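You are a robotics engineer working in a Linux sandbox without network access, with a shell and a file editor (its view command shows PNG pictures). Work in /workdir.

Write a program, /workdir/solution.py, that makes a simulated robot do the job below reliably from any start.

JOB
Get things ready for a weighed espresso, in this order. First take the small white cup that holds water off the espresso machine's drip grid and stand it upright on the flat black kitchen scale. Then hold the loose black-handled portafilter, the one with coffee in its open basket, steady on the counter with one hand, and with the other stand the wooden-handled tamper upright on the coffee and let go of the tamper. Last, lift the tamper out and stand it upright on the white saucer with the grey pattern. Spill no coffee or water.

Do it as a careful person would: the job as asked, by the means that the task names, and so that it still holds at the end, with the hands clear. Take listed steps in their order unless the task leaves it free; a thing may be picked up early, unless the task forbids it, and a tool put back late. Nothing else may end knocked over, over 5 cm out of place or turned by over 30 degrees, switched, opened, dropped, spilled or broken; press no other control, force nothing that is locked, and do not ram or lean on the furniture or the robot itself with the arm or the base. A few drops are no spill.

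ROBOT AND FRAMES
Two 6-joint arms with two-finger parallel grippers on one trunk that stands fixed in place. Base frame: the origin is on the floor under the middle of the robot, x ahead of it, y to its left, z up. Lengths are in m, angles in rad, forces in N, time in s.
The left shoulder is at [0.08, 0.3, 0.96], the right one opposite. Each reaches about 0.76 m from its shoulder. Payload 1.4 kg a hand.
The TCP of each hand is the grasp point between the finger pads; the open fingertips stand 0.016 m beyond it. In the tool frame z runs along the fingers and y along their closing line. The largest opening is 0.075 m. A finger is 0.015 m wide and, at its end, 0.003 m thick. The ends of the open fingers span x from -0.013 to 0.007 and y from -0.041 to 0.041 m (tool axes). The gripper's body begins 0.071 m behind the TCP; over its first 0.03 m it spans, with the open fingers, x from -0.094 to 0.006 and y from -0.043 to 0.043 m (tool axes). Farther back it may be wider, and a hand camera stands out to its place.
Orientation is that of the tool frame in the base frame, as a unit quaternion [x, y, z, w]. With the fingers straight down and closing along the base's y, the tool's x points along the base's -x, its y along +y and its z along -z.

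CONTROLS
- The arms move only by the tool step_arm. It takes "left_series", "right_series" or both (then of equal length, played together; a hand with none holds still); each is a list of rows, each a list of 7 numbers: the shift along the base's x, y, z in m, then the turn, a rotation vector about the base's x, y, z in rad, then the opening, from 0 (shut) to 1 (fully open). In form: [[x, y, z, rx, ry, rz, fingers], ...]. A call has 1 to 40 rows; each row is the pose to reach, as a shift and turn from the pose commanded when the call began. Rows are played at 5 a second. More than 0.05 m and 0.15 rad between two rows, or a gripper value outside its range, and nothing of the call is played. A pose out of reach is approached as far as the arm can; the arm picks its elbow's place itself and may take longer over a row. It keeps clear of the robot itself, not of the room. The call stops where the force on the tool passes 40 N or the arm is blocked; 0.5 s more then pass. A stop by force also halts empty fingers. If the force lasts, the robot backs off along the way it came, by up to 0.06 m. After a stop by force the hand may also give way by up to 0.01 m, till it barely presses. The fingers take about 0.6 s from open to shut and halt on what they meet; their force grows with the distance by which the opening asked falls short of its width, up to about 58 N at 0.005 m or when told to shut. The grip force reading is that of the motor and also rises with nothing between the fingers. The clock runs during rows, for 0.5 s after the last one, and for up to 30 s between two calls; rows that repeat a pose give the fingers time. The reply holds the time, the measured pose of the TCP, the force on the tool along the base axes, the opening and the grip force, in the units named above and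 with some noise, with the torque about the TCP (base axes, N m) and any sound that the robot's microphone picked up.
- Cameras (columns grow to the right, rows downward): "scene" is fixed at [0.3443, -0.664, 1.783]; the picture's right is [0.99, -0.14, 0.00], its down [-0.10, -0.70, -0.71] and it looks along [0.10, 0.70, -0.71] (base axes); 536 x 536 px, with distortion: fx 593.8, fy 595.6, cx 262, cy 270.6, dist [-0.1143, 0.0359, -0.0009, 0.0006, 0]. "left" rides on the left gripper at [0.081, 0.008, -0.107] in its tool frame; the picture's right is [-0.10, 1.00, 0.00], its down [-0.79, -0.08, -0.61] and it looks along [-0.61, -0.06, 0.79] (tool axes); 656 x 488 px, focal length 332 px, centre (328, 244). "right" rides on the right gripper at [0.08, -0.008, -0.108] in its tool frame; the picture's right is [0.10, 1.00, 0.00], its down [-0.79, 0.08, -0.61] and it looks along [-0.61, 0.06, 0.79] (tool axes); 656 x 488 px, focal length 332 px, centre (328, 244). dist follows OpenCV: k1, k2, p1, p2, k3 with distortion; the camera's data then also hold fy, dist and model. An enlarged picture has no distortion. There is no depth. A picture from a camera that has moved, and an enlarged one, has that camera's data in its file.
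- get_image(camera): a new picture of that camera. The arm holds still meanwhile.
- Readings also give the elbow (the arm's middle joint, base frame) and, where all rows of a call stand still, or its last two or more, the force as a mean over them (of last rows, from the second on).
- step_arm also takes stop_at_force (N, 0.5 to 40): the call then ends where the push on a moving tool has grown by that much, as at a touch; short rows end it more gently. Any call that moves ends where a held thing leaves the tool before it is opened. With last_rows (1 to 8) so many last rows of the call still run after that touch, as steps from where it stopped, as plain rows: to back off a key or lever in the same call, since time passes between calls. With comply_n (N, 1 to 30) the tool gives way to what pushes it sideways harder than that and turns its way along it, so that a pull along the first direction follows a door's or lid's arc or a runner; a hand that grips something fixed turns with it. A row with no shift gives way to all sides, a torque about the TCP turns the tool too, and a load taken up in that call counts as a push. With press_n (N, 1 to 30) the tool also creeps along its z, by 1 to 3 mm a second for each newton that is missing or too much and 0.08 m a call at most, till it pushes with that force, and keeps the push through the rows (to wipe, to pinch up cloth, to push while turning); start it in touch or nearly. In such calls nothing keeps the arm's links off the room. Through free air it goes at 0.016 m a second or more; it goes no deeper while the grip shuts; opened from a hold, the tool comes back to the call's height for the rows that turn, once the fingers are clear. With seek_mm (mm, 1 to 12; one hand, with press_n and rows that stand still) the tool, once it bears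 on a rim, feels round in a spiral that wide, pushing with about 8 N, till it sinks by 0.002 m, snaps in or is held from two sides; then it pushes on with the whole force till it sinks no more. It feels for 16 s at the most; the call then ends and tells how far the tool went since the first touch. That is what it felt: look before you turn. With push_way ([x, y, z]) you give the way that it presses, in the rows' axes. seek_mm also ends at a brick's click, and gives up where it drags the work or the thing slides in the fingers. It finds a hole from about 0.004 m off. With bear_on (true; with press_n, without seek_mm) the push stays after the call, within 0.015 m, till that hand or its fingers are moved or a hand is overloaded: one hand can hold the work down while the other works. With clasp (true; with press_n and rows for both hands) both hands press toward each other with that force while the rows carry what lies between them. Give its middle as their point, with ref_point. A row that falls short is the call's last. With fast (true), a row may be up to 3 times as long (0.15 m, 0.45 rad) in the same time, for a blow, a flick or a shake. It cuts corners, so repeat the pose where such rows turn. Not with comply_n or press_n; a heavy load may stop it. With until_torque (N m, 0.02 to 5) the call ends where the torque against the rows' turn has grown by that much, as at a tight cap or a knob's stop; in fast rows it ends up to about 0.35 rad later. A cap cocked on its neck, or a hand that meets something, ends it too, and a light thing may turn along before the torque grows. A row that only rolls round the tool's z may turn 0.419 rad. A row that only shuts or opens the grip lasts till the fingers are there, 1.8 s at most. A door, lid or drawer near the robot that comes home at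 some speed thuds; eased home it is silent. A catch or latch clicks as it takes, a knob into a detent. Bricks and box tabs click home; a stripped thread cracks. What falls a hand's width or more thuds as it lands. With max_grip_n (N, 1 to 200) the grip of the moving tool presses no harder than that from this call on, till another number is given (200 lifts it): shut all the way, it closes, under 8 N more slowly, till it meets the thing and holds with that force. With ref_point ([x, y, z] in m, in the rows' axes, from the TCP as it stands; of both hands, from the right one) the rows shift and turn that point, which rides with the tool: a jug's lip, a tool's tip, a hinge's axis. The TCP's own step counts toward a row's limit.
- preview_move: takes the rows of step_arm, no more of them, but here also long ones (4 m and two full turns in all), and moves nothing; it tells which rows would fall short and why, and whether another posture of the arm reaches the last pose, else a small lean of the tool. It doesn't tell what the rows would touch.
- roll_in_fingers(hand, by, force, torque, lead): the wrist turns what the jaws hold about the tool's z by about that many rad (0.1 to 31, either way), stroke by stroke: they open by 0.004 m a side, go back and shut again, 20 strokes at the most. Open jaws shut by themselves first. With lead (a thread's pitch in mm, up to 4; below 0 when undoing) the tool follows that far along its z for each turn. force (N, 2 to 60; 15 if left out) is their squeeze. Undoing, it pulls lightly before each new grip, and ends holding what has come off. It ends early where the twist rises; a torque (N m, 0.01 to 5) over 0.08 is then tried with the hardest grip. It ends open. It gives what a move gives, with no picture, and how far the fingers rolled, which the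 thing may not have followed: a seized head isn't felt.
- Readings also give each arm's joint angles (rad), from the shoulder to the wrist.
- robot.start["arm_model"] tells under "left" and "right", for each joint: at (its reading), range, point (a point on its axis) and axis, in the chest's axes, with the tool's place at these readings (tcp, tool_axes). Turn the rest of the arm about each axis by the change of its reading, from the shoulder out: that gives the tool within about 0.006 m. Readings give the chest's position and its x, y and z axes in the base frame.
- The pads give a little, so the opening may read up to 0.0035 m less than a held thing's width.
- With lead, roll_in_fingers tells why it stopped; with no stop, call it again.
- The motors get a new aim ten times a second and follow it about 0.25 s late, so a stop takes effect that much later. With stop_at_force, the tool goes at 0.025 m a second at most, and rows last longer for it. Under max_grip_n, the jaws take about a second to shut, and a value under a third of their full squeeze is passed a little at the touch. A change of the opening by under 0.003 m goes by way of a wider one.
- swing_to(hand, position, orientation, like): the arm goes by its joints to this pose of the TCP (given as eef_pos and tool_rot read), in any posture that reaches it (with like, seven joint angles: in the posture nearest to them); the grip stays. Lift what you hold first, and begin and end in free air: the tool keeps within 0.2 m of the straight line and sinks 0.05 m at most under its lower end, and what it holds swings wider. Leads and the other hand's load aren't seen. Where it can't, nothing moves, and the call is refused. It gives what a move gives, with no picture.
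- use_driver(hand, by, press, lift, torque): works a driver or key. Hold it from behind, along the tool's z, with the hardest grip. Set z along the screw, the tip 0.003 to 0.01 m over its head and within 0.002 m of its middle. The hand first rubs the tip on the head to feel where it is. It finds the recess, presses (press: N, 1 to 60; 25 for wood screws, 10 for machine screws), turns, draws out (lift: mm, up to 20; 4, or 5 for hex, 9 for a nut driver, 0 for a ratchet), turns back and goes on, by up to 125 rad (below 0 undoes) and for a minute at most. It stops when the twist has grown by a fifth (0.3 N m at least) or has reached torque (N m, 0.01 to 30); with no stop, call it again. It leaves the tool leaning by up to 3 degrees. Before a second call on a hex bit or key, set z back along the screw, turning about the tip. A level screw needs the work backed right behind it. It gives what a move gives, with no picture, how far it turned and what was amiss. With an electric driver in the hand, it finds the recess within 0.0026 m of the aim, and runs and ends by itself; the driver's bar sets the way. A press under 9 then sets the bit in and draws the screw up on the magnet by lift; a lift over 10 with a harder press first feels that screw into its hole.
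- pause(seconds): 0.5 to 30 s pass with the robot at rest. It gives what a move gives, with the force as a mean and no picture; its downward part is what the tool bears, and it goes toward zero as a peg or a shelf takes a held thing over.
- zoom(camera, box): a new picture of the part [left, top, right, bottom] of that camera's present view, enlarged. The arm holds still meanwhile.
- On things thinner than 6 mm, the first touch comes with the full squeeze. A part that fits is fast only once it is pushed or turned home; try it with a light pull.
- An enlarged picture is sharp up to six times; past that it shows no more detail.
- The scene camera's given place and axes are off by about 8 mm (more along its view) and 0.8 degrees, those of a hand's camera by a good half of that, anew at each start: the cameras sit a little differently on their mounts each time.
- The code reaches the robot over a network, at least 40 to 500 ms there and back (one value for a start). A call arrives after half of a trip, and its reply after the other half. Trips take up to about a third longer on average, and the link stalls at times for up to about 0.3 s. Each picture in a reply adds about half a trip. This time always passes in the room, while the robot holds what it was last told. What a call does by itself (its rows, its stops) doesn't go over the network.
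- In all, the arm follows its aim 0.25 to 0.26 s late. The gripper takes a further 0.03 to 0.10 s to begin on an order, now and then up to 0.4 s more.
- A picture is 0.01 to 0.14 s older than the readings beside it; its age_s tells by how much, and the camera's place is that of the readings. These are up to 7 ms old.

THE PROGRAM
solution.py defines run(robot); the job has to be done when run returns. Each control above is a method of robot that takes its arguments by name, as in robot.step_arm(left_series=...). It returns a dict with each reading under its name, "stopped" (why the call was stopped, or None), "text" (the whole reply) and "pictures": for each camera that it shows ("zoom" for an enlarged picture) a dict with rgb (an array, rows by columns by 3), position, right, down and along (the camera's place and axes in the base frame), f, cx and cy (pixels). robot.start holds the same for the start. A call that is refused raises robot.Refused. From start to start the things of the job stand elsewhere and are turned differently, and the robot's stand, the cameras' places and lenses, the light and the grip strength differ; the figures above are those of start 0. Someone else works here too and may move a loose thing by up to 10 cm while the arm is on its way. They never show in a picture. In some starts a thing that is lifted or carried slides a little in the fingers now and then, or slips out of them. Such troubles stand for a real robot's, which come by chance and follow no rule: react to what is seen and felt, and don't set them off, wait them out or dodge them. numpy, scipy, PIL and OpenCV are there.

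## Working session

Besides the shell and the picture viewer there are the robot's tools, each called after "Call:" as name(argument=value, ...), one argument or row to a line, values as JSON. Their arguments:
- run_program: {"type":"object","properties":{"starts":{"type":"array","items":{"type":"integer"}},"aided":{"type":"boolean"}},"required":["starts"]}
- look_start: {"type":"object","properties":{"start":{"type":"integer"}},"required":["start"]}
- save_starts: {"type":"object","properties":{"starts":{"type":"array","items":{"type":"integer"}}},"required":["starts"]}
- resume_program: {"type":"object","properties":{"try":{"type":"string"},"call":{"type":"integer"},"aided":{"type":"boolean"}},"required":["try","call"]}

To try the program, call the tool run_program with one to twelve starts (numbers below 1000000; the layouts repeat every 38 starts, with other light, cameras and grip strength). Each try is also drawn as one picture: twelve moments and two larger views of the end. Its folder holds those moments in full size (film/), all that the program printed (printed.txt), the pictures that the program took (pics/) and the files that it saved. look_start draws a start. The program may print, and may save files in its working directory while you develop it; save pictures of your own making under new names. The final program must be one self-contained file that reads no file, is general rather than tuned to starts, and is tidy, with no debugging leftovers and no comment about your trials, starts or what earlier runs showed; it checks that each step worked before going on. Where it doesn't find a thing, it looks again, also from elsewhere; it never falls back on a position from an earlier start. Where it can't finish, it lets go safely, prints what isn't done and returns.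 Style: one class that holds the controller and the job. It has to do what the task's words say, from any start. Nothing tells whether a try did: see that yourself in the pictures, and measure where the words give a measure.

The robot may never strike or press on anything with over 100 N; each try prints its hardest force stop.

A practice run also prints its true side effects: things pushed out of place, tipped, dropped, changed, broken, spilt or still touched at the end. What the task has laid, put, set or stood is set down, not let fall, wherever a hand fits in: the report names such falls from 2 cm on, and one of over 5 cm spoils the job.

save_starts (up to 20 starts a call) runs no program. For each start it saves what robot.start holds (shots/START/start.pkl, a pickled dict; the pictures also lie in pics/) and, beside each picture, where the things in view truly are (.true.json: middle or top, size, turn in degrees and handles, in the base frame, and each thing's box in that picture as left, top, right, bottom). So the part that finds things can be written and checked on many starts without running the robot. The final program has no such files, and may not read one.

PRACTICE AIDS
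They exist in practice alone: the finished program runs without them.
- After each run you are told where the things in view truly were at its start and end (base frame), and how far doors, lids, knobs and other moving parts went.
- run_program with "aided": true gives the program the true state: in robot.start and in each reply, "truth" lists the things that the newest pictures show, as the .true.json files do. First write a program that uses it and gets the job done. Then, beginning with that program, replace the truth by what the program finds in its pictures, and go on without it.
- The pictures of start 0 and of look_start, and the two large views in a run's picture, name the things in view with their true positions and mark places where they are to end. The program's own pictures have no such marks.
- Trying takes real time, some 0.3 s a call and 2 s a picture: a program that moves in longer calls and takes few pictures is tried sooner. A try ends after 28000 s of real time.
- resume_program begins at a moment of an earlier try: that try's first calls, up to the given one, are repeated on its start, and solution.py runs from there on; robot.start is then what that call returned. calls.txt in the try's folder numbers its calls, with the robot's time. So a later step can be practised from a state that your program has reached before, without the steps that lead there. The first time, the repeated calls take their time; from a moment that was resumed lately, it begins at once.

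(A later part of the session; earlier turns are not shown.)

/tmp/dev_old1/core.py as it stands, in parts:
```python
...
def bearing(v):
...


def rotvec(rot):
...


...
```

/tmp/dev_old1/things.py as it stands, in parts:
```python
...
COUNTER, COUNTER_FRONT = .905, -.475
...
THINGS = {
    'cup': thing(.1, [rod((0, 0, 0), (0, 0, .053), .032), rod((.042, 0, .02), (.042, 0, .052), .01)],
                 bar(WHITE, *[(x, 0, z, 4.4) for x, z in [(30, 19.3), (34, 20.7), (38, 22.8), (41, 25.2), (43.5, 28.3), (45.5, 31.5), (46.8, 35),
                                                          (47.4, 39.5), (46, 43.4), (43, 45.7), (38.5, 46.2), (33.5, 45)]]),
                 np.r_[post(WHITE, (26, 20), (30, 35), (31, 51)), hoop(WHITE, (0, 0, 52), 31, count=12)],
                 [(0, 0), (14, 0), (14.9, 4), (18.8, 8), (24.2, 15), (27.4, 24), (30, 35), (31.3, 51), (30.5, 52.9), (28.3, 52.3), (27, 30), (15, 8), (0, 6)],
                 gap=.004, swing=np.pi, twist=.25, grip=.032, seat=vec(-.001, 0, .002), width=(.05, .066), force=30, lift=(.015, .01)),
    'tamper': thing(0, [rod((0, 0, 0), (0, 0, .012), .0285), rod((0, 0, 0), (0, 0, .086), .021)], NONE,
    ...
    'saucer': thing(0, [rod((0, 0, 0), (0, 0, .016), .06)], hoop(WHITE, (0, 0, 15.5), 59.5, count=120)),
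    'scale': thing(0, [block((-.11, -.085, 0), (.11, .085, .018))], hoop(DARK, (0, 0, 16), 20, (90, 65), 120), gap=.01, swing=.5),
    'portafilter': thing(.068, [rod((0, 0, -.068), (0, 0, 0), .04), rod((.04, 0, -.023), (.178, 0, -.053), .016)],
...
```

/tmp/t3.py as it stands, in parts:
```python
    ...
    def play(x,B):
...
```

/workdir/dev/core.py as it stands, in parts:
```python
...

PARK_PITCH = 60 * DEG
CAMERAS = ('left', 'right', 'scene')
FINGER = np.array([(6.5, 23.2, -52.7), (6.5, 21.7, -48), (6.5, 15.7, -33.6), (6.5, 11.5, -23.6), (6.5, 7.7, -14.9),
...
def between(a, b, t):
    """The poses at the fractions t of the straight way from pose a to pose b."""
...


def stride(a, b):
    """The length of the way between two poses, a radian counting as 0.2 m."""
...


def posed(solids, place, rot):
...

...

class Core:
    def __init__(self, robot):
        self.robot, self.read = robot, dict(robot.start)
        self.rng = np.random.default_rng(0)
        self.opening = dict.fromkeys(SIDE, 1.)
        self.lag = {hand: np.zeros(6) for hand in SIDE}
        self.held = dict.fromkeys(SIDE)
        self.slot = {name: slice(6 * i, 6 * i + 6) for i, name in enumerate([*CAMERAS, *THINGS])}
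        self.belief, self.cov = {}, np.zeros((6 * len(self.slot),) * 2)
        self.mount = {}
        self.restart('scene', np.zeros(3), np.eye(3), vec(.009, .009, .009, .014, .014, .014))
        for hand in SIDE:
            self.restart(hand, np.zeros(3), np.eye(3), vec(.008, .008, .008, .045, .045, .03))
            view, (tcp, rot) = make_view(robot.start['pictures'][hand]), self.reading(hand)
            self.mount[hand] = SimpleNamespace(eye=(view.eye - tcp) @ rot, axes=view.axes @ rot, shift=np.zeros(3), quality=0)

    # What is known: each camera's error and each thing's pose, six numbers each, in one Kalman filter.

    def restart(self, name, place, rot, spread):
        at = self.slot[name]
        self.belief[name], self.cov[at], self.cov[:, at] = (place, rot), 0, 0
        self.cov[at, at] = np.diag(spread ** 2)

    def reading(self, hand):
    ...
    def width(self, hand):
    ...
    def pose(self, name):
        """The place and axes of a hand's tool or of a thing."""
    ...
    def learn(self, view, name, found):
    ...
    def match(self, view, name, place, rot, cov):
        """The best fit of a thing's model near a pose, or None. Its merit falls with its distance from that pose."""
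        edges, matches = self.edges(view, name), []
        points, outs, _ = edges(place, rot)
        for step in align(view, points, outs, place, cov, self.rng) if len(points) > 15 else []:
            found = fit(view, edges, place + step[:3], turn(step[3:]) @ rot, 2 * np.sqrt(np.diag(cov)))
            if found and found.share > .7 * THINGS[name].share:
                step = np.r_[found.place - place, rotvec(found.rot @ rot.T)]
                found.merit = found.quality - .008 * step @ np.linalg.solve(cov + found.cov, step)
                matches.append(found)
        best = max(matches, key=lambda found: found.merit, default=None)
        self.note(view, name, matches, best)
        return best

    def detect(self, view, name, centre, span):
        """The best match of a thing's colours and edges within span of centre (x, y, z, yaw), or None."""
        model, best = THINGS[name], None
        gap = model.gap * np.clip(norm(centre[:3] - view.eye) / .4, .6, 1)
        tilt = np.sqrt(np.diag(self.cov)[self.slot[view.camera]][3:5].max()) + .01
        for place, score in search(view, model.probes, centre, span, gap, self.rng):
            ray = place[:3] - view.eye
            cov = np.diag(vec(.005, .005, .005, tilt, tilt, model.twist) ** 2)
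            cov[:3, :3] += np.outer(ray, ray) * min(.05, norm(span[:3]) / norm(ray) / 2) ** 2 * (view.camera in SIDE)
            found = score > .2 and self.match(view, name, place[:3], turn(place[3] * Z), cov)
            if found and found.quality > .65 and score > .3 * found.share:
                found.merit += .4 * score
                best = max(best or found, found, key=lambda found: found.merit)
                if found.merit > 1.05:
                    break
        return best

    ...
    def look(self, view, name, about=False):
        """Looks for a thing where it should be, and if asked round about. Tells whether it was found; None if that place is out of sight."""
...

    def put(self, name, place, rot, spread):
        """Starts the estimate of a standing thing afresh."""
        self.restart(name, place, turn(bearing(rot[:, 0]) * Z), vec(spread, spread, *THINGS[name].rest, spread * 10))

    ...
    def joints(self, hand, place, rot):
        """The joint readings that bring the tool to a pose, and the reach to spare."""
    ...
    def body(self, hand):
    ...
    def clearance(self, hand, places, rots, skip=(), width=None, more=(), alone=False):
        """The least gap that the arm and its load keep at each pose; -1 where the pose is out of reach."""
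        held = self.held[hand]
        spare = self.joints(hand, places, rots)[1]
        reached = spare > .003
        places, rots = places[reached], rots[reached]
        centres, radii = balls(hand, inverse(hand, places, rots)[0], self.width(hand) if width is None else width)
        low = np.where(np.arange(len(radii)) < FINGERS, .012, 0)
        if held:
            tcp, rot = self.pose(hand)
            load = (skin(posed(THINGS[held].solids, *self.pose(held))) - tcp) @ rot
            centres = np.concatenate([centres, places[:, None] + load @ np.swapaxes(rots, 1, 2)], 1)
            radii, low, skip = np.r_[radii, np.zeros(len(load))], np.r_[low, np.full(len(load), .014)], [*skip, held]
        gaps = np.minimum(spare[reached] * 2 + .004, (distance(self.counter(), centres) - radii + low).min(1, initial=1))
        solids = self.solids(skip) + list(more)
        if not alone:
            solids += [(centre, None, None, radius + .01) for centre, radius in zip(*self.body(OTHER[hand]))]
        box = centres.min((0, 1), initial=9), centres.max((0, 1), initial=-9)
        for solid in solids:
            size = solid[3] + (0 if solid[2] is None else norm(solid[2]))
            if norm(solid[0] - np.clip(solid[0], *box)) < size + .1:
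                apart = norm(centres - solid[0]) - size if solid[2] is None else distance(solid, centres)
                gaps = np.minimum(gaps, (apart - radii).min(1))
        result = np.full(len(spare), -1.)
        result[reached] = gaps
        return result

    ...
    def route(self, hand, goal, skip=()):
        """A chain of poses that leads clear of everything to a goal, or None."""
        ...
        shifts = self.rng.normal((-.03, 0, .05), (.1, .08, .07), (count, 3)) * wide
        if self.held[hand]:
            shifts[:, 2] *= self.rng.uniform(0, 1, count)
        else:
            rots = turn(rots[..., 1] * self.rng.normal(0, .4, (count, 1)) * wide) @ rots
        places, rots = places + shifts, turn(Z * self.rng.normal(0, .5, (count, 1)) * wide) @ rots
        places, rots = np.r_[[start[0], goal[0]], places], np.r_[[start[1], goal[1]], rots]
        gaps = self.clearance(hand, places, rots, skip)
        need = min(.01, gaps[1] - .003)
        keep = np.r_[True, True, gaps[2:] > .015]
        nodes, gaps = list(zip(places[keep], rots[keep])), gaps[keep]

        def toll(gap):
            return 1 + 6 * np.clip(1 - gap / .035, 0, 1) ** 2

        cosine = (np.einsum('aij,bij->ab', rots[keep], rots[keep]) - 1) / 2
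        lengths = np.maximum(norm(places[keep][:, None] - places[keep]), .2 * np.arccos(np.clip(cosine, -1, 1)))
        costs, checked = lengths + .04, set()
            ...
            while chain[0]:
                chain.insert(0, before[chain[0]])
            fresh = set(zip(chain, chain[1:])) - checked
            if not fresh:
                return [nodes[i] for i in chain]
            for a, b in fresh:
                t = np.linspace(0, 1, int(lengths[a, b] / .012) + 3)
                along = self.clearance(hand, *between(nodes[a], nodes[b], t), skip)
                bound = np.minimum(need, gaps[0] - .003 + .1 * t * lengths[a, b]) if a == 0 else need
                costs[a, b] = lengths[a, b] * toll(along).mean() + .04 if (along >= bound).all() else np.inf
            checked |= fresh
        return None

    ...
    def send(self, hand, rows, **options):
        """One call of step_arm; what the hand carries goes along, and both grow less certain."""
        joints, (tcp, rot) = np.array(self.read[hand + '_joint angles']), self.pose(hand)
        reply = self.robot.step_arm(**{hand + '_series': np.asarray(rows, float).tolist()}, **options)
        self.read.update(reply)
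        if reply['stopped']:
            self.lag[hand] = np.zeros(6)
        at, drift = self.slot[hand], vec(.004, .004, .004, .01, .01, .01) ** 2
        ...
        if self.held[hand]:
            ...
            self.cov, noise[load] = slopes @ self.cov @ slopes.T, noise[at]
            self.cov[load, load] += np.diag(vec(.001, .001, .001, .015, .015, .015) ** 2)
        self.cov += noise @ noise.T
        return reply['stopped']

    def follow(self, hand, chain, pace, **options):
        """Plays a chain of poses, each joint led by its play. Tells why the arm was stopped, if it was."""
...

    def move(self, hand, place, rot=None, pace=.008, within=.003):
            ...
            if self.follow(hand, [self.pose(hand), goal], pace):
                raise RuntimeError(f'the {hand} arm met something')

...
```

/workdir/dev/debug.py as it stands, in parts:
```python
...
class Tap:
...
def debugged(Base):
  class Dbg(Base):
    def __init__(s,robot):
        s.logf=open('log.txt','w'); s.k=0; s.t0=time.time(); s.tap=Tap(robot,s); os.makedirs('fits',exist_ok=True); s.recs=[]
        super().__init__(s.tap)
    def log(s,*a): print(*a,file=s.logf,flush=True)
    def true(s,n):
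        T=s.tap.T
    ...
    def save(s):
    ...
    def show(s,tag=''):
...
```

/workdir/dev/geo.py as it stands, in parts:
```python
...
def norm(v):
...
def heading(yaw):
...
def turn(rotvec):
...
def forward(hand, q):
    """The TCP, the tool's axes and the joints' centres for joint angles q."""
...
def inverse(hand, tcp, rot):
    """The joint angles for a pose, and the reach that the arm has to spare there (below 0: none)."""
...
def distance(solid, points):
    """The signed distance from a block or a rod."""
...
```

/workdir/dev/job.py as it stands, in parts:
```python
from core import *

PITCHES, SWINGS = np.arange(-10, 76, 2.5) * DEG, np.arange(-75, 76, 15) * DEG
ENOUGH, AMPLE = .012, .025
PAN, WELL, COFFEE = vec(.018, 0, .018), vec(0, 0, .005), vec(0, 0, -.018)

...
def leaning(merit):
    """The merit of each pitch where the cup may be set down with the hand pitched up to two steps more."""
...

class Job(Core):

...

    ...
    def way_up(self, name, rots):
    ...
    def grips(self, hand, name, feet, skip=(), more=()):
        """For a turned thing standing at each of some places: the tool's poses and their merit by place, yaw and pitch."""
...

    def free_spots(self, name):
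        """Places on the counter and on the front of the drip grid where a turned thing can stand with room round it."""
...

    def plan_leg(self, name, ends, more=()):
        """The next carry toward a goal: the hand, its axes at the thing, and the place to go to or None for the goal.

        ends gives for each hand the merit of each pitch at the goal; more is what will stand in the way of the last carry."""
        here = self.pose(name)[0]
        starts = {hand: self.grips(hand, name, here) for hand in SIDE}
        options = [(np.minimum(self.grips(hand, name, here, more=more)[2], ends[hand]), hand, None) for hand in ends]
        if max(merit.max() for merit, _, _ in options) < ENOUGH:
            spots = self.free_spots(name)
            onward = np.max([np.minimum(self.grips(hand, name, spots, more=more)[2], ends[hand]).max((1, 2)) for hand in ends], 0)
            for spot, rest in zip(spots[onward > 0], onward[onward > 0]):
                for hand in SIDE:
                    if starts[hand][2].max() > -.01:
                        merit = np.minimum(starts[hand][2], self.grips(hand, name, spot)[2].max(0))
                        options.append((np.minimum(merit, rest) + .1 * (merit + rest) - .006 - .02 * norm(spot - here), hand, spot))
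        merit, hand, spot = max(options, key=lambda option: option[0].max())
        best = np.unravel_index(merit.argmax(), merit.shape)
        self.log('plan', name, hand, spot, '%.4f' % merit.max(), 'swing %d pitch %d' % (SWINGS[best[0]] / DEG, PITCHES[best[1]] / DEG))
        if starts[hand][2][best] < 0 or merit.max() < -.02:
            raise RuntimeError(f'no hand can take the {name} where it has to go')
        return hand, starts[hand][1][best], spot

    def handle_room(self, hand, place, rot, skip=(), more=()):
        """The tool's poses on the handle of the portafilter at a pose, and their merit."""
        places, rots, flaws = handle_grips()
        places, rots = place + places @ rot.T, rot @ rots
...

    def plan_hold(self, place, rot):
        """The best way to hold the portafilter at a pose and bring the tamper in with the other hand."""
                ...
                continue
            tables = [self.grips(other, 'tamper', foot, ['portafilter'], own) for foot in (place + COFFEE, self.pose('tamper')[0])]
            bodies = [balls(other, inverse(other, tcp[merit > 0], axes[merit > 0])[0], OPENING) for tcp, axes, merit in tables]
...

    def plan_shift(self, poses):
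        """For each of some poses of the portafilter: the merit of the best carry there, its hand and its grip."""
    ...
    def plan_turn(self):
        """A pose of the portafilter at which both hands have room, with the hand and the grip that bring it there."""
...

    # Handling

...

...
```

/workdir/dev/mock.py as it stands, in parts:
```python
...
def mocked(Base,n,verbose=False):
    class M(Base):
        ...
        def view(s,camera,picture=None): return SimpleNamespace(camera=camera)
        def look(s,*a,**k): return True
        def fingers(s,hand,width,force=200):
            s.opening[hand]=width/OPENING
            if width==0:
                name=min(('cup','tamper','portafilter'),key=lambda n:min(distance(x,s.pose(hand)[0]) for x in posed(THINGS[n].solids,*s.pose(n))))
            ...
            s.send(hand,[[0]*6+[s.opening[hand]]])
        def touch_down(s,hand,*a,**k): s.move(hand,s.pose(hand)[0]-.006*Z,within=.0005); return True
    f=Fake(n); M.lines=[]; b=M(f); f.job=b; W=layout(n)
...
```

View /tmp/a.png

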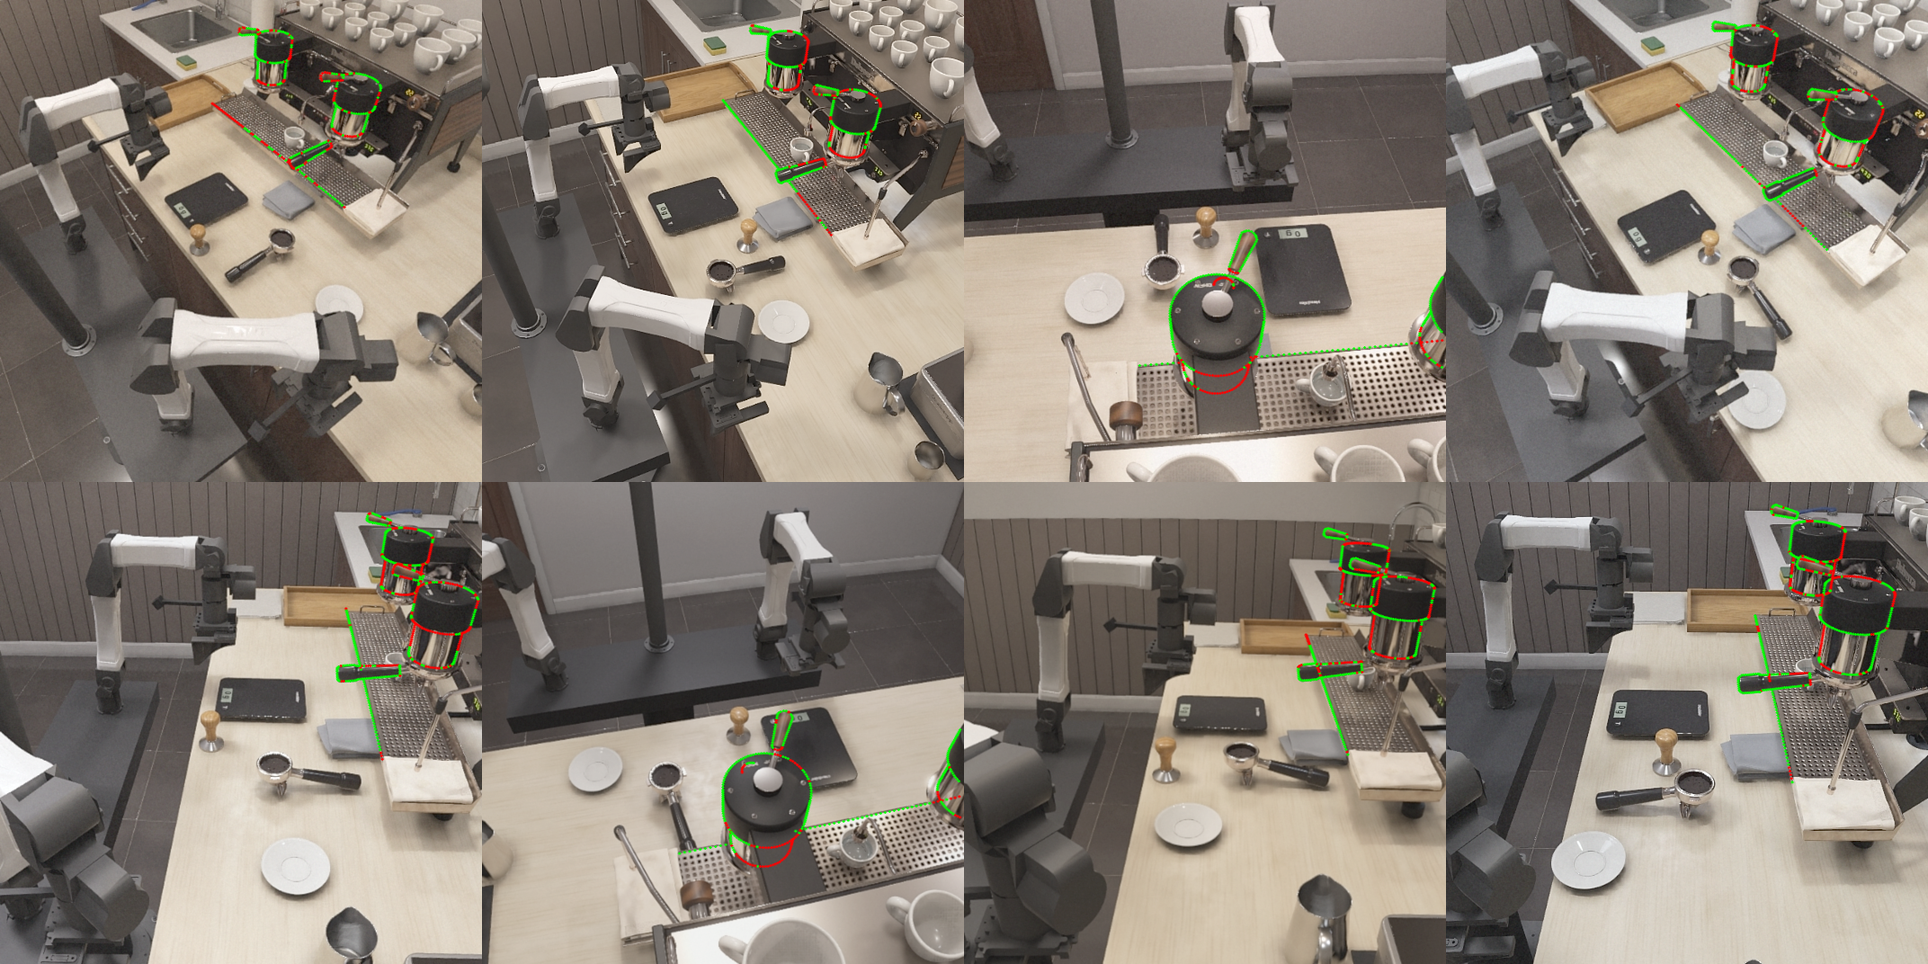

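```bash
cd /workdir; python3 - <<'E'
s=open('dev/things.py').read()
s=s.replace("'share': .45,\n                              'rest'","'share': .45, 'credit': 0,\n                              'haunt': (-.3, -.05, .18, .5), 'rest'")
s=s.replace("share=.1, rest","share=.1, credit=.15, haunt=(.8, -.15, .12, .7), rest")
s=s.replace("height=.068, swing","height=.068, credit=.12, swing")
s=s.replace("height=.1, gap=.004,","height=.1, haunt=(-.01, .2, .06, .33), gap=.004,").replace("lift=(.015, .01)","lift=(.015, .018)")
s=s.replace("gap=.01, swing=.5)","gap=.01, swing=.5, haunt=(-.3, .1, .15, .45))")
open('dev/things.py','w').write(s)

s=open('dev/core.py').read()
s=s.replace("PARK_PITCH = 60 * DEG\n","").replace("CAMERAS = ('left', 'right', 'scene')","CAMERAS = ('scene', 'left', 'right')")
s=s.replace("class Core:","class Trouble(Exception):\n    \"\"\"A step didn't work.\"\"\"\n\n\nclass Core:")
s=s.replace("RuntimeError","Trouble")
s=s.replace("                step = np.r_[found.place - place, rotvec(found.rot @ rot.T)]\n","                step = np.r_[found.place - place, rotvec(found.rot @ rot.T)]\n                found.quality += THINGS[name].credit\n")
s=s.replace("if found and found.quality > .65 and score > .3 * found.share:","if found and found.quality > .7 + .08 * (name == 'cup' and view.camera == 'scene') and score > .25 * found.share:")
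s=s.replace("if found.merit > 1.05:","if found.merit > 1.1:")
s=s.replace("    def put(self",'''    def find(self, view, name):
        """Searches a view for a thing whose place is unknown, in the part of the room where it belongs."""
        model = THINGS[name]
        x, y, dx, dy = model.haunt
        centre = vec(x, y, model.height) + (COUNTER * Z if name == 'machine' else self.pose('machine')[0])
        found = self.detect(view, name, np.r_[centre, 0], vec(dx, dy, .02 * (view.camera in SIDE), model.swing))
        if found:
            self.put(name, np.r_[found.place[:2], COUNTER + model.height], found.rot, .1)
            self.learn(view, name, found)
        return bool(found)

    def doubt(self, name, *spread):
        self.cov[self.slot[name], self.slot[name]] += np.diag(np.square(spread))

    def put(self''')
s=s.replace('''            at = self.slot[name]
            self.cov[at, at] += np.diag((2 * miss * (1 if name in self.held.values() else vec(1, 1, 0, 0, 0, 1))) ** 2)
''','''            self.doubt(name, *2 * miss * (1 if name in self.held.values() else vec(1, 1, 0, 0, 0, 1)))
''')
s=s.replace("            self.cov[load, load] += np.diag(vec(.001, .001, .001, .015, .015, .015) ** 2)\n","            self.doubt(self.held[hand], .001, .001, .001, .015, .015, .015)\n")
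s=s.replace("        need = min(.01, gaps[1] - .003)\n","        if gaps[1] < -.006:\n            return None\n        need = min(.01, gaps[1] - .003)\n")
s=s.replace("np.minimum(need, gaps[0] - .003 + .1 * t * lengths[a, b]) if a == 0 else need","np.minimum(need, gaps[0] - .003 + .1 * t * lengths[a, b]) if a == 0 else need")
s=s.replace("        reached = spare > .003\n","        reached = spare > -.005\n").replace("spare[reached] * 2 + .004","spare[reached] * 2")
a=s.index('    def follow(')
s=s[:a]+'''    def follow(self, hand, chain, pace):
        """Plays a chain of poses, each joint led by its play."""
        marks = np.cumsum([0] + [stride(a, b) + 1e-9 for a, b in zip(chain, chain[1:])])
        count = int(marks[-1] / pace * 1.25) + 1
        speed = np.minimum(np.minimum(np.arange(count) + 1, count - np.arange(count)), max(1, min(4, count / 5)))
        ways = np.cumsum(speed) / speed.sum() * marks[-1]
        legs = np.clip(np.searchsorted(marks, ways) - 1, 0, len(chain) - 2)
        poses = [between(chain[i], chain[i + 1], [(way - marks[i]) / (marks[i + 1] - marks[i])]) for i, way in zip(legs, ways)]
        targets = self.joints(hand, *map(np.concatenate, zip(*poses)))[0]
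        q = inverse(hand, *self.reading(hand))[0]
        for part in np.array_split(targets, len(targets) // 38 + 1):
            tcp, rot, _ = forward(hand, q + self.lag[hand])
            rows = []
            for target in part:
                going = abs(target - q) > .0008
                self.lag[hand], q = np.where(going, np.sign(target - q) * PLAY, self.lag[hand]), np.where(going, target, q)
                place, axes, _ = forward(hand, q + self.lag[hand])
                rows.append([*(place - tcp), *rotvec(axes @ rot.T), self.opening[hand]])
            if self.send(hand, rows + rows[-1:]):
                raise Trouble(f'the {hand} arm was {self.read["stopped"]}')

    def move(self, hand, place, rot=None, pace=.008, within=.003):
        """Goes straight to a pose and takes up what the soft joints leave."""
        goal = place, self.pose(hand)[1] if rot is None else rot
        for tries in range(4):
            tcp, rot = self.pose(hand)
            if stride((place + (tcp - place) * (1, 1, .6), rot), goal) < within * (1 + tries / 3):
                break
            self.follow(hand, [(tcp, rot), goal], pace)

    def way(self, hand, goal, skip=()):
        chain = self.route(hand, goal, skip) or self.route(hand, goal, skip)
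        if not chain:
            raise Trouble(f'the {hand} arm finds no clear way')
        return chain

    def travel(self, hand, place, rot):
        if stride(self.pose(hand), (place, rot)) > .015:
            self.follow(hand, self.way(hand, (place, rot)), .022)

    def fingers(self, hand, width, force=200):
        self.opening[hand] = width / OPENING
        self.send(hand, [[0] * 6 + [self.opening[hand]]] * (6 if force < 200 else 2), max_grip_n=force)

    def park(self, hand, yaw=0, pitch=60 * DEG):
        self.travel(hand, vec(.06, .3 * SIDE[hand], 1.13) + .25 * heading(yaw), aim(yaw, pitch))
'''
open('dev/core.py','w').write(s)

s=open('dev/job.py').read()
s=s.replace("RuntimeError","Trouble")
a=s.index('    def plan_leg('); b=s.index('    def handle_room(')
s=s[:a]+'''    def plan_leg(self, name, ends, more=()):
        """The next carry toward a goal: the hand, the merit of each pitch at the carry's end, and that end or None for the goal.

        ends gives for each hand the merit of each pitch at the goal; more is what will stand in the way of the last carry."""
        here = self.pose(name)[0]
        starts = {hand: self.grips_now(hand, name)[2].max(0) for hand in SIDE if self.opening[hand] == 1}
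        options = [(np.minimum(self.grips(hand, name, here, more=more)[2].max(0), ends[hand]), hand, None) for hand in ends if hand in starts]
        if max([np.minimum(end, starts[hand]).max() for end, hand, _ in options], default=0) < ENOUGH:
            spots = self.free_spots(name)
            onward = np.max([np.minimum(self.grips(hand, name, spots, more=more)[2], ends[hand]).max((1, 2)) for hand in ends], 0)
            for spot, rest in zip(spots[onward > 0], onward[onward > 0]):
                for hand in starts:
                    if starts[hand].max() > -.01:
                        options.append((np.minimum(self.grips(hand, name, spot)[2].max(0), rest), hand, spot))

        def worth(end, hand, spot):
            return jointly(starts[hand], end).max() - (0 if spot is None else .006 + .02 * norm(spot - here))

        best = max(options, key=lambda option: worth(*option), default=None)
        if not best or np.minimum(starts[best[1]], best[0]).max() < -.008:
            raise Trouble(f'no hand can take the {name} where it has to go')
        self.log('plan', name, *best[1:], '%.4f' % np.minimum(starts[best[1]], best[0]).max(), 'pitch %d' % (PITCHES[jointly(starts[best[1]], best[0]).argmax()] / DEG))
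        return best[1], best[0], best[2]

'''+s[b:]
s=s.replace("    def free_spots(",'''    def grips_now(self, hand, name):
        """The same for the place where the thing stands, with the other hand if that is holding something."""
        place, rot = self.pose(name)
        places, rots, merits = self.grips(hand, name, place, more=self.spheres(OTHER[hand]) if self.opening[OTHER[hand]] < 1 else ())
        if name == 'cup':
            ear = np.arccos(heading(bearing(rots[..., 2])) @ rot[:, 0]) / DEG
            merits = np.minimum(merits, np.interp(ear, (50, 100, 130, 155), (AMPLE, ENOUGH + .003, .003, AMPLE)))
        return places, rots, merits

    def spheres(self, hand):
        return [(centre, None, None, radius + .012) for centre, radius in zip(*self.body(hand))]

    def free_spots(''')
s=s.replace("class Job(Core):",'''def jointly(a, b):
    """The merit of two moves with one grip: mostly that of the worse one."""
    return np.minimum(a, b) + .1 * (a + b)


class Job(Core):''')
s=s.replace("ENOUGH, AMPLE","LOOKOUTS = (0, 60), (0, 30), (.45, 35), (.45, 60), (-.4, 60), (-.3, 35)\nENOUGH, AMPLE")
a=s.index('    # Handling')
s=s[:a]+'''    # Looking round

    def see(self, camera, *names):
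        view = self.view(camera)
        return [self.look(view, name) for name in names]

    def confirm(self, name, *cameras):
        """Makes sure of a thing's place with the first camera that shows it; if none does, searches round about."""
        views = []
        for camera in cameras:
            views.append(self.view(camera))
            if self.look(views[-1], name):
                return
        if not any(self.look(view, name, True) for view in views):
            raise Trouble(f'the {name} is not to be seen')

    def survey(self):
        """Finds every thing, looking from further places while one is missing."""
        missing = list(THINGS)
        for yaw, pitch in LOOKOUTS:
            for hand in SIDE:
                self.park(hand, -yaw * SIDE[hand], pitch * DEG)
            views = [self.view(camera) for camera in CAMERAS]
            for wide in False, True:
                for view, name in product(views, THINGS):
                    if name not in self.belief:
                        seen = (name == 'machine' or 'machine' in self.belief) and (wide or (name == 'cup') == (view.camera in SIDE)) and self.find(view, name)
                    else:
                        seen = (name in missing or not wide and name != 'machine') and self.look(view, name, wide)
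                    if seen and name in missing:
                        missing.remove(name)
            if not missing:
                return
        raise Trouble(f'the {missing[0]} is not to be found')

    # Taking hold and letting go

    def stand_off(self, hand, place, rot):
        """A pose short of the given one from which the hand's camera sees what lies there."""
        places = place - np.outer((.1, .08, .08, .06, .05), rot[:, 2]) + np.outer((.03, .03, 0, .02, 0), Z)
        gaps = self.clearance(hand, places, np.broadcast_to(rot, (5, 3, 3)))
        return places[np.minimum(gaps, ENOUGH).argmax()], rot

    def take(self, hand, name, options):
        """Closes in on a thing, looking as it goes, and grips it. options() gives the tool's poses at the thing and their merit."""
        model, grip = THINGS[name], None
        for looks in range(5):
            places, rots, merits = options()
            grip = grip if looks and merits[grip] > merits.max() - .003 else np.unravel_index(merits.argmax(), merits.shape)
            self.log('take', name, hand, grip, '%.4f' % merits[grip])
            if merits[grip] < -.01 or looks == 4:
                raise Trouble(f'the {hand} hand has no room to take the {name}')
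            goal = self.stand_off(hand, places[grip], rots[grip])
            if looks and stride(self.pose(hand), goal) < .045:
                break
            self.travel(hand, *goal)
            self.confirm(name, hand, 'scene')
        if name == 'cup':
            self.see(hand, 'machine')
        for back in .06, .03, 0, 0, 0:
            before = self.pose(name)[0]
            self.move(hand, places[grip] - back * rots[grip][:, 2], rots[grip], within=.002 + back / 20)
            found = self.see(hand, name)[0]
            if not found and back > .05 or norm(self.pose(name)[0] - before) > .025:
                raise Trouble(f'the {name} is not where it was')
            places, rots, _ = options()
            miss = (places[grip] - self.pose(hand)[0]) @ rots[grip]
            self.log('miss', miss * 1e3)
            if not back and (not found or (abs(miss) < (.004, .002, .004)).all()):
                break
        self.fingers(hand, 0, model.force)
        self.doubt(name, .002, .002, .001, .02, .02, .05)
        self.show('taken')
        if not self.gripping(hand, name):
            raise Trouble(f'the {hand} hand missed the {name}')

    def gripping(self, hand, name):
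        return THINGS[name].width[0] < self.width(hand) < THINGS[name].width[1]

    def lift(self, hand, name):
        self.held[hand], self.origin = name, self.pose(name)
        place, rot = self.pose(hand)
        self.move(hand, place + self.way_up(name, rot), pace=.005, within=.004)
        self.mind(hand)
        self.show('lifted')

    def mind(self, hand, *marks):
        """Checks that a hand still has its load, and how it sits there now."""
        if not self.gripping(hand, self.held[hand]):
            raise Trouble(f'the {self.held[hand]} has slipped')
        return self.see(hand, self.held[hand], *marks)

    def pick(self, hand, name, end):
        def options():
            places, rots, merits = self.grips_now(hand, name)
            return places, rots, jointly(merits, end)
        self.take(hand, name, options)
        self.lift(hand, name)

    def touch_down(self, hand, height):
        """Lowers the load by about a height, till what is under it takes it over."""
        for _ in range(4):
            way, before = np.clip(height, 0, .03) + .006, self.reading(hand)[0][2]
            if self.send(hand, [[0, 0, -z, 0, 0, 0, self.opening[hand]] for z in np.linspace(0, way, int(way / .002) + 1)], stop_at_force=9):
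                break
            gone = before - self.reading(hand)[0][2]
            height -= gone
            self.show('down %.4f of %.4f' % (gone, way))
            if gone < way - .003 and height < .004:
                self.send(hand, [[0, 0, way - gone - .003, 0, 0, 0, self.opening[hand]]])
                break
        self.show('down')

    def let_go(self, hand, height=None):
        """Opens a hand, whose load then stands at that height, and draws it back."""
        name, self.held[hand] = self.held[hand], None
        self.fingers(hand, OPENING)
        if name:
            self.put(name, np.r_[self.pose(name)[0][:2], height], self.pose(name)[1], .006)
        tcp, rot = self.pose(hand)
        self.move(hand, tcp - .055 * rot[:, 2], within=.006)
        if name:
            self.confirm(name, hand, 'scene')
        self.show('stood')

    # Carrying

    def carrying(self, hand, place, yaw, lean=0):
        """The tool's pose that brings the thing it holds to a place, level, with its closing line at that yaw."""
        (tcp, rot), (foot, axes) = self.pose(hand), self.pose(self.held[hand])
        change = turn(np.cross(axes[:, 2], Z))
        change = turn(lean * heading(yaw)) @ turn((yaw - bearing(change @ rot[:, 1])) * Z) @ change
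        return place + change @ (tcp - foot), change @ rot

    def carry(self, hand, goal):
        """Carries a load to the pose goal(), stopping now and then to see how it sits."""
        for _ in range(8):
            chain, rest = self.way(hand, goal()), .2
            for k, (a, b) in enumerate(zip(chain, chain[1:])):
                if stride(a, b) > rest + .03:
                    chain = chain[:k + 1] + [*zip(*between(a, b, [max(rest, 0) / stride(a, b)]))]
                    break
                rest -= stride(a, b)
            self.follow(hand, chain, .014)
            self.mind(hand)
            if stride(self.pose(hand), goal()) < .025:
                return
        raise Trouble(f'the {self.held[hand]} does not get there')

    def set_ways(self, hand, targets):
        """For each of some places: the merit of standing the held thing there, and the yaw and lean that this takes."""
        name = self.held[hand]
        pitch = abs(PITCHES + np.arcsin(self.pose(hand)[1][:, 2] @ self.pose(name)[1][:, 2])).argmin()
        _, rots, merits = self.grips(hand, name, targets, more=self.spheres(OTHER[hand]) if self.opening[OTHER[hand]] < 1 else ())
        merits = merits[..., pitch:pitch + (4 if name == 'cup' else 1)]
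        merits = merits - .003 * np.arange(merits.shape[-1])
        best = [np.unravel_index(merit.argmax(), merit.shape) for merit in merits]
        return merits.max((1, 2)), [(bearing(rot[swing, 0, :, 1]), PITCHES[steps] - PITCHES[0]) for rot, (swing, steps) in zip(rots, best)]

    def bring(self, hand, target, height, support=None):
        """Carries a turned thing to above target(), looking at its support on the way. Gives the yaw and lean at which it goes down."""
        for _ in range(3):
            planned = target()
            (merit,), (way,) = self.set_ways(hand, planned[None])
            self.log('bring', np.array(way) / DEG, '%.4f' % merit)
            if merit < -.008:
                break
            if support:
                self.carry(hand, lambda: self.stand_off(hand, *self.carrying(hand, planned + height / 2 * Z, *way)))
                self.confirm(support, hand, 'scene', OTHER[hand])
            if norm(target() - planned) < .025:
                self.carry(hand, lambda: self.carrying(hand, target() + height * Z, *way))
                return way
        raise Trouble(f'the {hand} hand has no room to set the {self.held[hand]} down')

    def lower(self, hand, target, way, *marks):
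        """Sets the load down at target() and lets go."""
        for _ in range(3):
            self.move(hand, *self.carrying(hand, target() + .009 * Z, *way), pace=.005, within=.0025)
            self.mind(hand, *marks)
            miss = self.pose(self.held[hand])[0] - target()
            if norm(miss[:2]) < .004:
                break
        self.touch_down(hand, miss[2])
        self.let_go(hand, target()[2])

    def stand(self, hand, spot):
        self.lower(hand, lambda: spot, self.bring(hand, lambda: spot, .02))

    def on(self, support):
        place, rot = self.pose(support)
        return place + rot @ SEATS[support]

    def relocate(self, name, support):
        """Stands a turned thing on its support, by way of other places where one grip doesn't serve."""
        for _ in range(4):
            if norm(self.pose(name)[0] - self.on(support)) < THINGS[support].room:
                return
            ends = {hand: self.grips(hand, name, self.on(support))[2].max(0) for hand in SIDE}
            hand, end, spot = self.plan_leg(name, {hand: leaning(merit) for hand, merit in ends.items()} if name == 'cup' else ends)
            if self.opening[OTHER[hand]] == 1:
                self.park(OTHER[hand])
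            self.pick(hand, name, end)
            if self.opening[OTHER[hand]] < 1:
                self.let_go(OTHER[hand])
                self.park(OTHER[hand])
            if spot is None:
                self.lower(hand, lambda: self.on(support), self.bring(hand, lambda: self.on(support), .025, support), support)
            else:
                self.stand(hand, spot)
        raise Trouble(f'the {name} does not stand on the {support}')

    # The portafilter

    def grasp_handle(self, hand, grip):
        def options():
            places, rots, merits = self.handle_room(hand, *self.pose('portafilter'))
            if norm(self.pose('portafilter')[0] - planned) > .03:
                raise Trouble('the portafilter is not where it was')
            return places[[grip]], rots[[grip]], merits[[grip]]
        planned = self.pose('portafilter')[0]
        self.park(OTHER[hand])
        self.take(hand, 'portafilter', options)

    def lay(self, hand, place, rot):
        """Carries the portafilter to a pose, as level as it lay, and sets it down."""
        def goal(height):
            (tcp, axes), (middle, frame) = self.pose(hand), self.pose('portafilter')
            change = turn((bearing(rot[:, 0]) - bearing(self.origin[1][:, 0])) * Z) @ self.origin[1] @ frame.T
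            return place + height * Z + change @ (tcp - middle), change @ axes
        self.carry(hand, lambda: goal(.02))
        self.move(hand, *goal(.008), pace=.005)
        self.mind(hand)
        self.touch_down(hand, self.pose('portafilter')[0][2] - place[2])
        self.let_go(hand, place[2])

    def shift(self, hand, grip, place, rot):
        self.grasp_handle(hand, grip)
        self.home = self.home or self.pose('portafilter')
        self.lift(hand, 'portafilter')
        self.lay(hand, place, rot)

    def tamp(self):
        plan = self.plan_hold(*self.pose('portafilter'))
        self.log('hold %.3f' % plan.merit)
        if plan.merit < .007:
            self.shift(*self.plan_turn())
            plan = self.plan_hold(*self.pose('portafilter'))
        if plan.merit < 0:
            raise Trouble('both hands have no room at the portafilter')
        self.log('hold %.3f' % plan.merit, plan.hand, plan.grip)
        for _ in range(3):
            hand, end, spot = self.plan_leg('tamper', plan.ends, plan.body)
            if spot is None:
                break
            self.park(OTHER[hand])
            self.pick(hand, 'tamper', end)
            self.stand(hand, spot)
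        else:
            raise Trouble('the tamper stands in the way')
        self.grasp_handle(plan.hand, plan.grip)
        self.pick(hand, 'tamper', end)
        self.insert(hand, self.bring(hand, lambda: self.on('portafilter'), .035, 'portafilter'))
        self.let_go(hand, self.on('portafilter')[2])

    def insert(self, hand, way):
        def miss():
            self.mind(hand, 'portafilter')
            return (self.pose('tamper')[0] - self.pose('portafilter')[0]) @ self.pose('portafilter')[1]

        for height in .012, .006, .005, .005, .005, .005:
            m = miss()
            self.show('over %s' % (m * 1e3))
            if m[2] < .008 and norm(m[:2]) < .0008:
                break
            self.move(hand, *self.carrying(hand, self.pose('portafilter')[0] + height * Z, *way), pace=.004, within=.001)
        for depth in -.001, -.006, -.012:
            self.move(hand, *self.carrying(hand, self.pose('portafilter')[0] + depth * Z, *way), pace=.002, within=.004)
            m = miss()
            self.show('in %s' % (m * 1e3))
        self.touch_down(hand, m[2] + .018)

    def put_back(self):
        if not self.home or norm(self.pose('portafilter')[0] - self.home[0]) < .03 and self.pose('portafilter')[1][:, 0] @ self.home[1][:, 0] > .96:
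            return
        nudges = [(0, 0, 0), *product((-.015, .015), (-.015, .015), (-.15, .15))]
        poses = [(self.home[0] + (x, y, 0), turn(yaw * Z) @ self.home[1]) for x, y, yaw in nudges]
        shifts = self.plan_shift(poses)
        k = np.argmax([merit + .006 * (k == 0) for k, (merit, _, _) in enumerate(shifts)])
        self.log('back', k, shifts[k])
        if shifts[k][0] < -.005:
            raise Trouble('no hand can put the portafilter back')
        self.shift(*shifts[k][1:], *poses[k])

    # The job

    def surface(self, name):
        """The height at which a thing comes to stand where it is."""
        place = self.pose(name)[0]
        for support, height in ('machine', .1), ('scale', .018), ('saucer', .005), ('portafilter', -.018):
            if support != name and distance(posed(THINGS[support].solids, *self.pose(support))[0], np.r_[place[:2], COUNTER + .01]) < 0:
                return self.pose(support)[0][2] + height
        return COUNTER + THINGS[name].height * (name == 'portafilter')

    def put_down(self, hand):
        """Sets a load down at a good place near by."""
        name = self.held[hand]
        if name == 'portafilter':
            return self.lay(hand, *self.origin)
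        spots = self.free_spots(name)
        merits = np.minimum(self.set_ways(hand, spots)[0], ENOUGH) - .03 * norm(spots - self.pose(name)[0])
        self.stand(hand, spots[merits.argmax()])

    def free_hands(self):
        for hand in sorted(SIDE, key=lambda hand: not self.held[hand]):
            if self.held[hand] and self.gripping(hand, self.held[hand]):
                with suppress(Trouble):
                    self.put_down(hand)
            name = self.held[hand]
            for _ in range(12):
                if name and self.gripping(hand, name):
                    height = self.pose(name)[0][2] - self.surface(name)
                    self.touch_down(hand, height)
                    break
            tcp, rot = self.pose(hand)
            if self.opening[hand] < 1 or self.clearance(hand, tcp[None], rot[None])[0] < .005:
                with suppress(Trouble):
                    self.let_go(hand, name and self.surface(name))

    def work(self):
        self.home = None
        steps = [('standing the cup on the scale', lambda: self.relocate('cup', 'scale')),
                 ('standing the tamper on the coffee', self.tamp),
                 ('standing the tamper on the saucer', lambda: self.relocate('tamper', 'saucer')),
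                 ('putting the portafilter back', self.put_back)]
        failures, lost = 0, True
        while steps and failures < 4:
            try:
                if lost:
                    self.free_hands()
                    self.survey()
                steps[0][1]()
                steps, failures, lost = steps[1:], 0, False
            except (Trouble, self.robot.Refused) as trouble:
                print(f'Trouble with {steps[0][0]}: {trouble}.')
                self.log('TROUBLE', trouble)
                failures, lost = failures + 1, True
        self.free_hands()
        for hand in SIDE:
            with suppress(Trouble):
                self.park(hand)
        for what, _ in steps:
            print(f'Not done: {what}.')
'''
s=s.replace("PAN, WELL, COFFEE = vec(.018, 0, .018), vec(0, 0, .005), vec(0, 0, -.018)","SEATS = {'scale': vec(.018, 0, .018), 'saucer': vec(0, 0, .005), 'portafilter': vec(0, 0, -.018)}")
s=s.replace("place + COFFEE","place + SEATS['portafilter']")
s=s.replace("from core import *\n","from core import *\nfrom contextlib import suppress\nfrom itertools import product\n")
s=s.replace("THINGS[support].room","(.02 if name == 'cup' else .012)")
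open('dev/job.py','w').write(s)
E
cat > solution.py <<'E'
import sys; sys.path.insert(0,'/workdir/dev')
from debug import *
from job import Job
def run(robot):
    b=debugged(Job)(robot)
    try: b.work()
    except Exception: b.log(traceback.format_exc()); print('EXC')
    b.save()
E
cp solution.py dev/main_aided.py
python3 - <<'E'
s=open('/workdir/dev/debug.py').read()
s=s.replace("        super().__init__(s.tap)\n","        super().__init__(s.tap)\n        if s.tap.T: s.tap.start_pan=s.tap.T['kitchen scale pan']['top']\n")
open('/workdir/dev/debug.py','w').write(s)
s=open('/workdir/dev/core.py').read()
s=s.replace("shift=np.zeros(3), quality=0)\n","shift=np.zeros(3), quality=0)\n            self.view(hand, robot.start['pictures'][hand])\n")
open('/workdir/dev/core.py','w').write(s)
s=open('/workdir/dev/mock.py').read()
s=s.replace("        def look(s,*a,**k): return True\n","        def look(s,*a,**k): return True\n        def survey(s):\n            for h in SIDE: s.park(h)\n")
s=s.replace("def touch_down(s,hand,*a,**k): s.move(hand,s.pose(hand)[0]-.006*Z,within=.0005)","def touch_down(s,hand,height): s.move(hand,s.pose(hand)[0]-height*Z,within=.0005)")
open('/workdir/dev/mock.py','w').write(s)
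E
cat > /tmp/m1.py <<'E'
import sys,io,contextlib; sys.path.insert(0,'/workdir/dev')
from mock import *
from job import *
for n in map(int,sys.argv[1:]):
    b=mocked(Job,n); t=time.time(); o=io.StringIO()
    with contextlib.redirect_stdout(o): b.work()
    print(n,'FAIL' if 'Not done' in o.getvalue() else 'OK','%.0fs'%(time.time()-t),b.robot.n,'calls',b.robot.rows,'rows'); print('    '+' | '.join(l for l in b.lines if not l.startswith(('miss','bring','take')))[:900],flush=True)
E
timeout 500 python3 /tmp/m1.py 10 > /tmp/o1 2>&1 & timeout 500 python3 /tmp/m1.py 0 2>&1 | tail -20; wait; tail -20 /tmp/o1
```

```text
0 FAIL 2s 20 calls 136 rows
    TROUBLE the right arm finds no clear way | TROUBLE the right arm finds no clear way | TROUBLE the right arm finds no clear way | TROUBLE the right arm finds no clear way
10 FAIL 2s 22 calls 153 rows
    TROUBLE the right arm finds no clear way | TROUBLE the right arm finds no clear way | TROUBLE the right arm finds no clear way | TROUBLE the right arm finds no clear way
```

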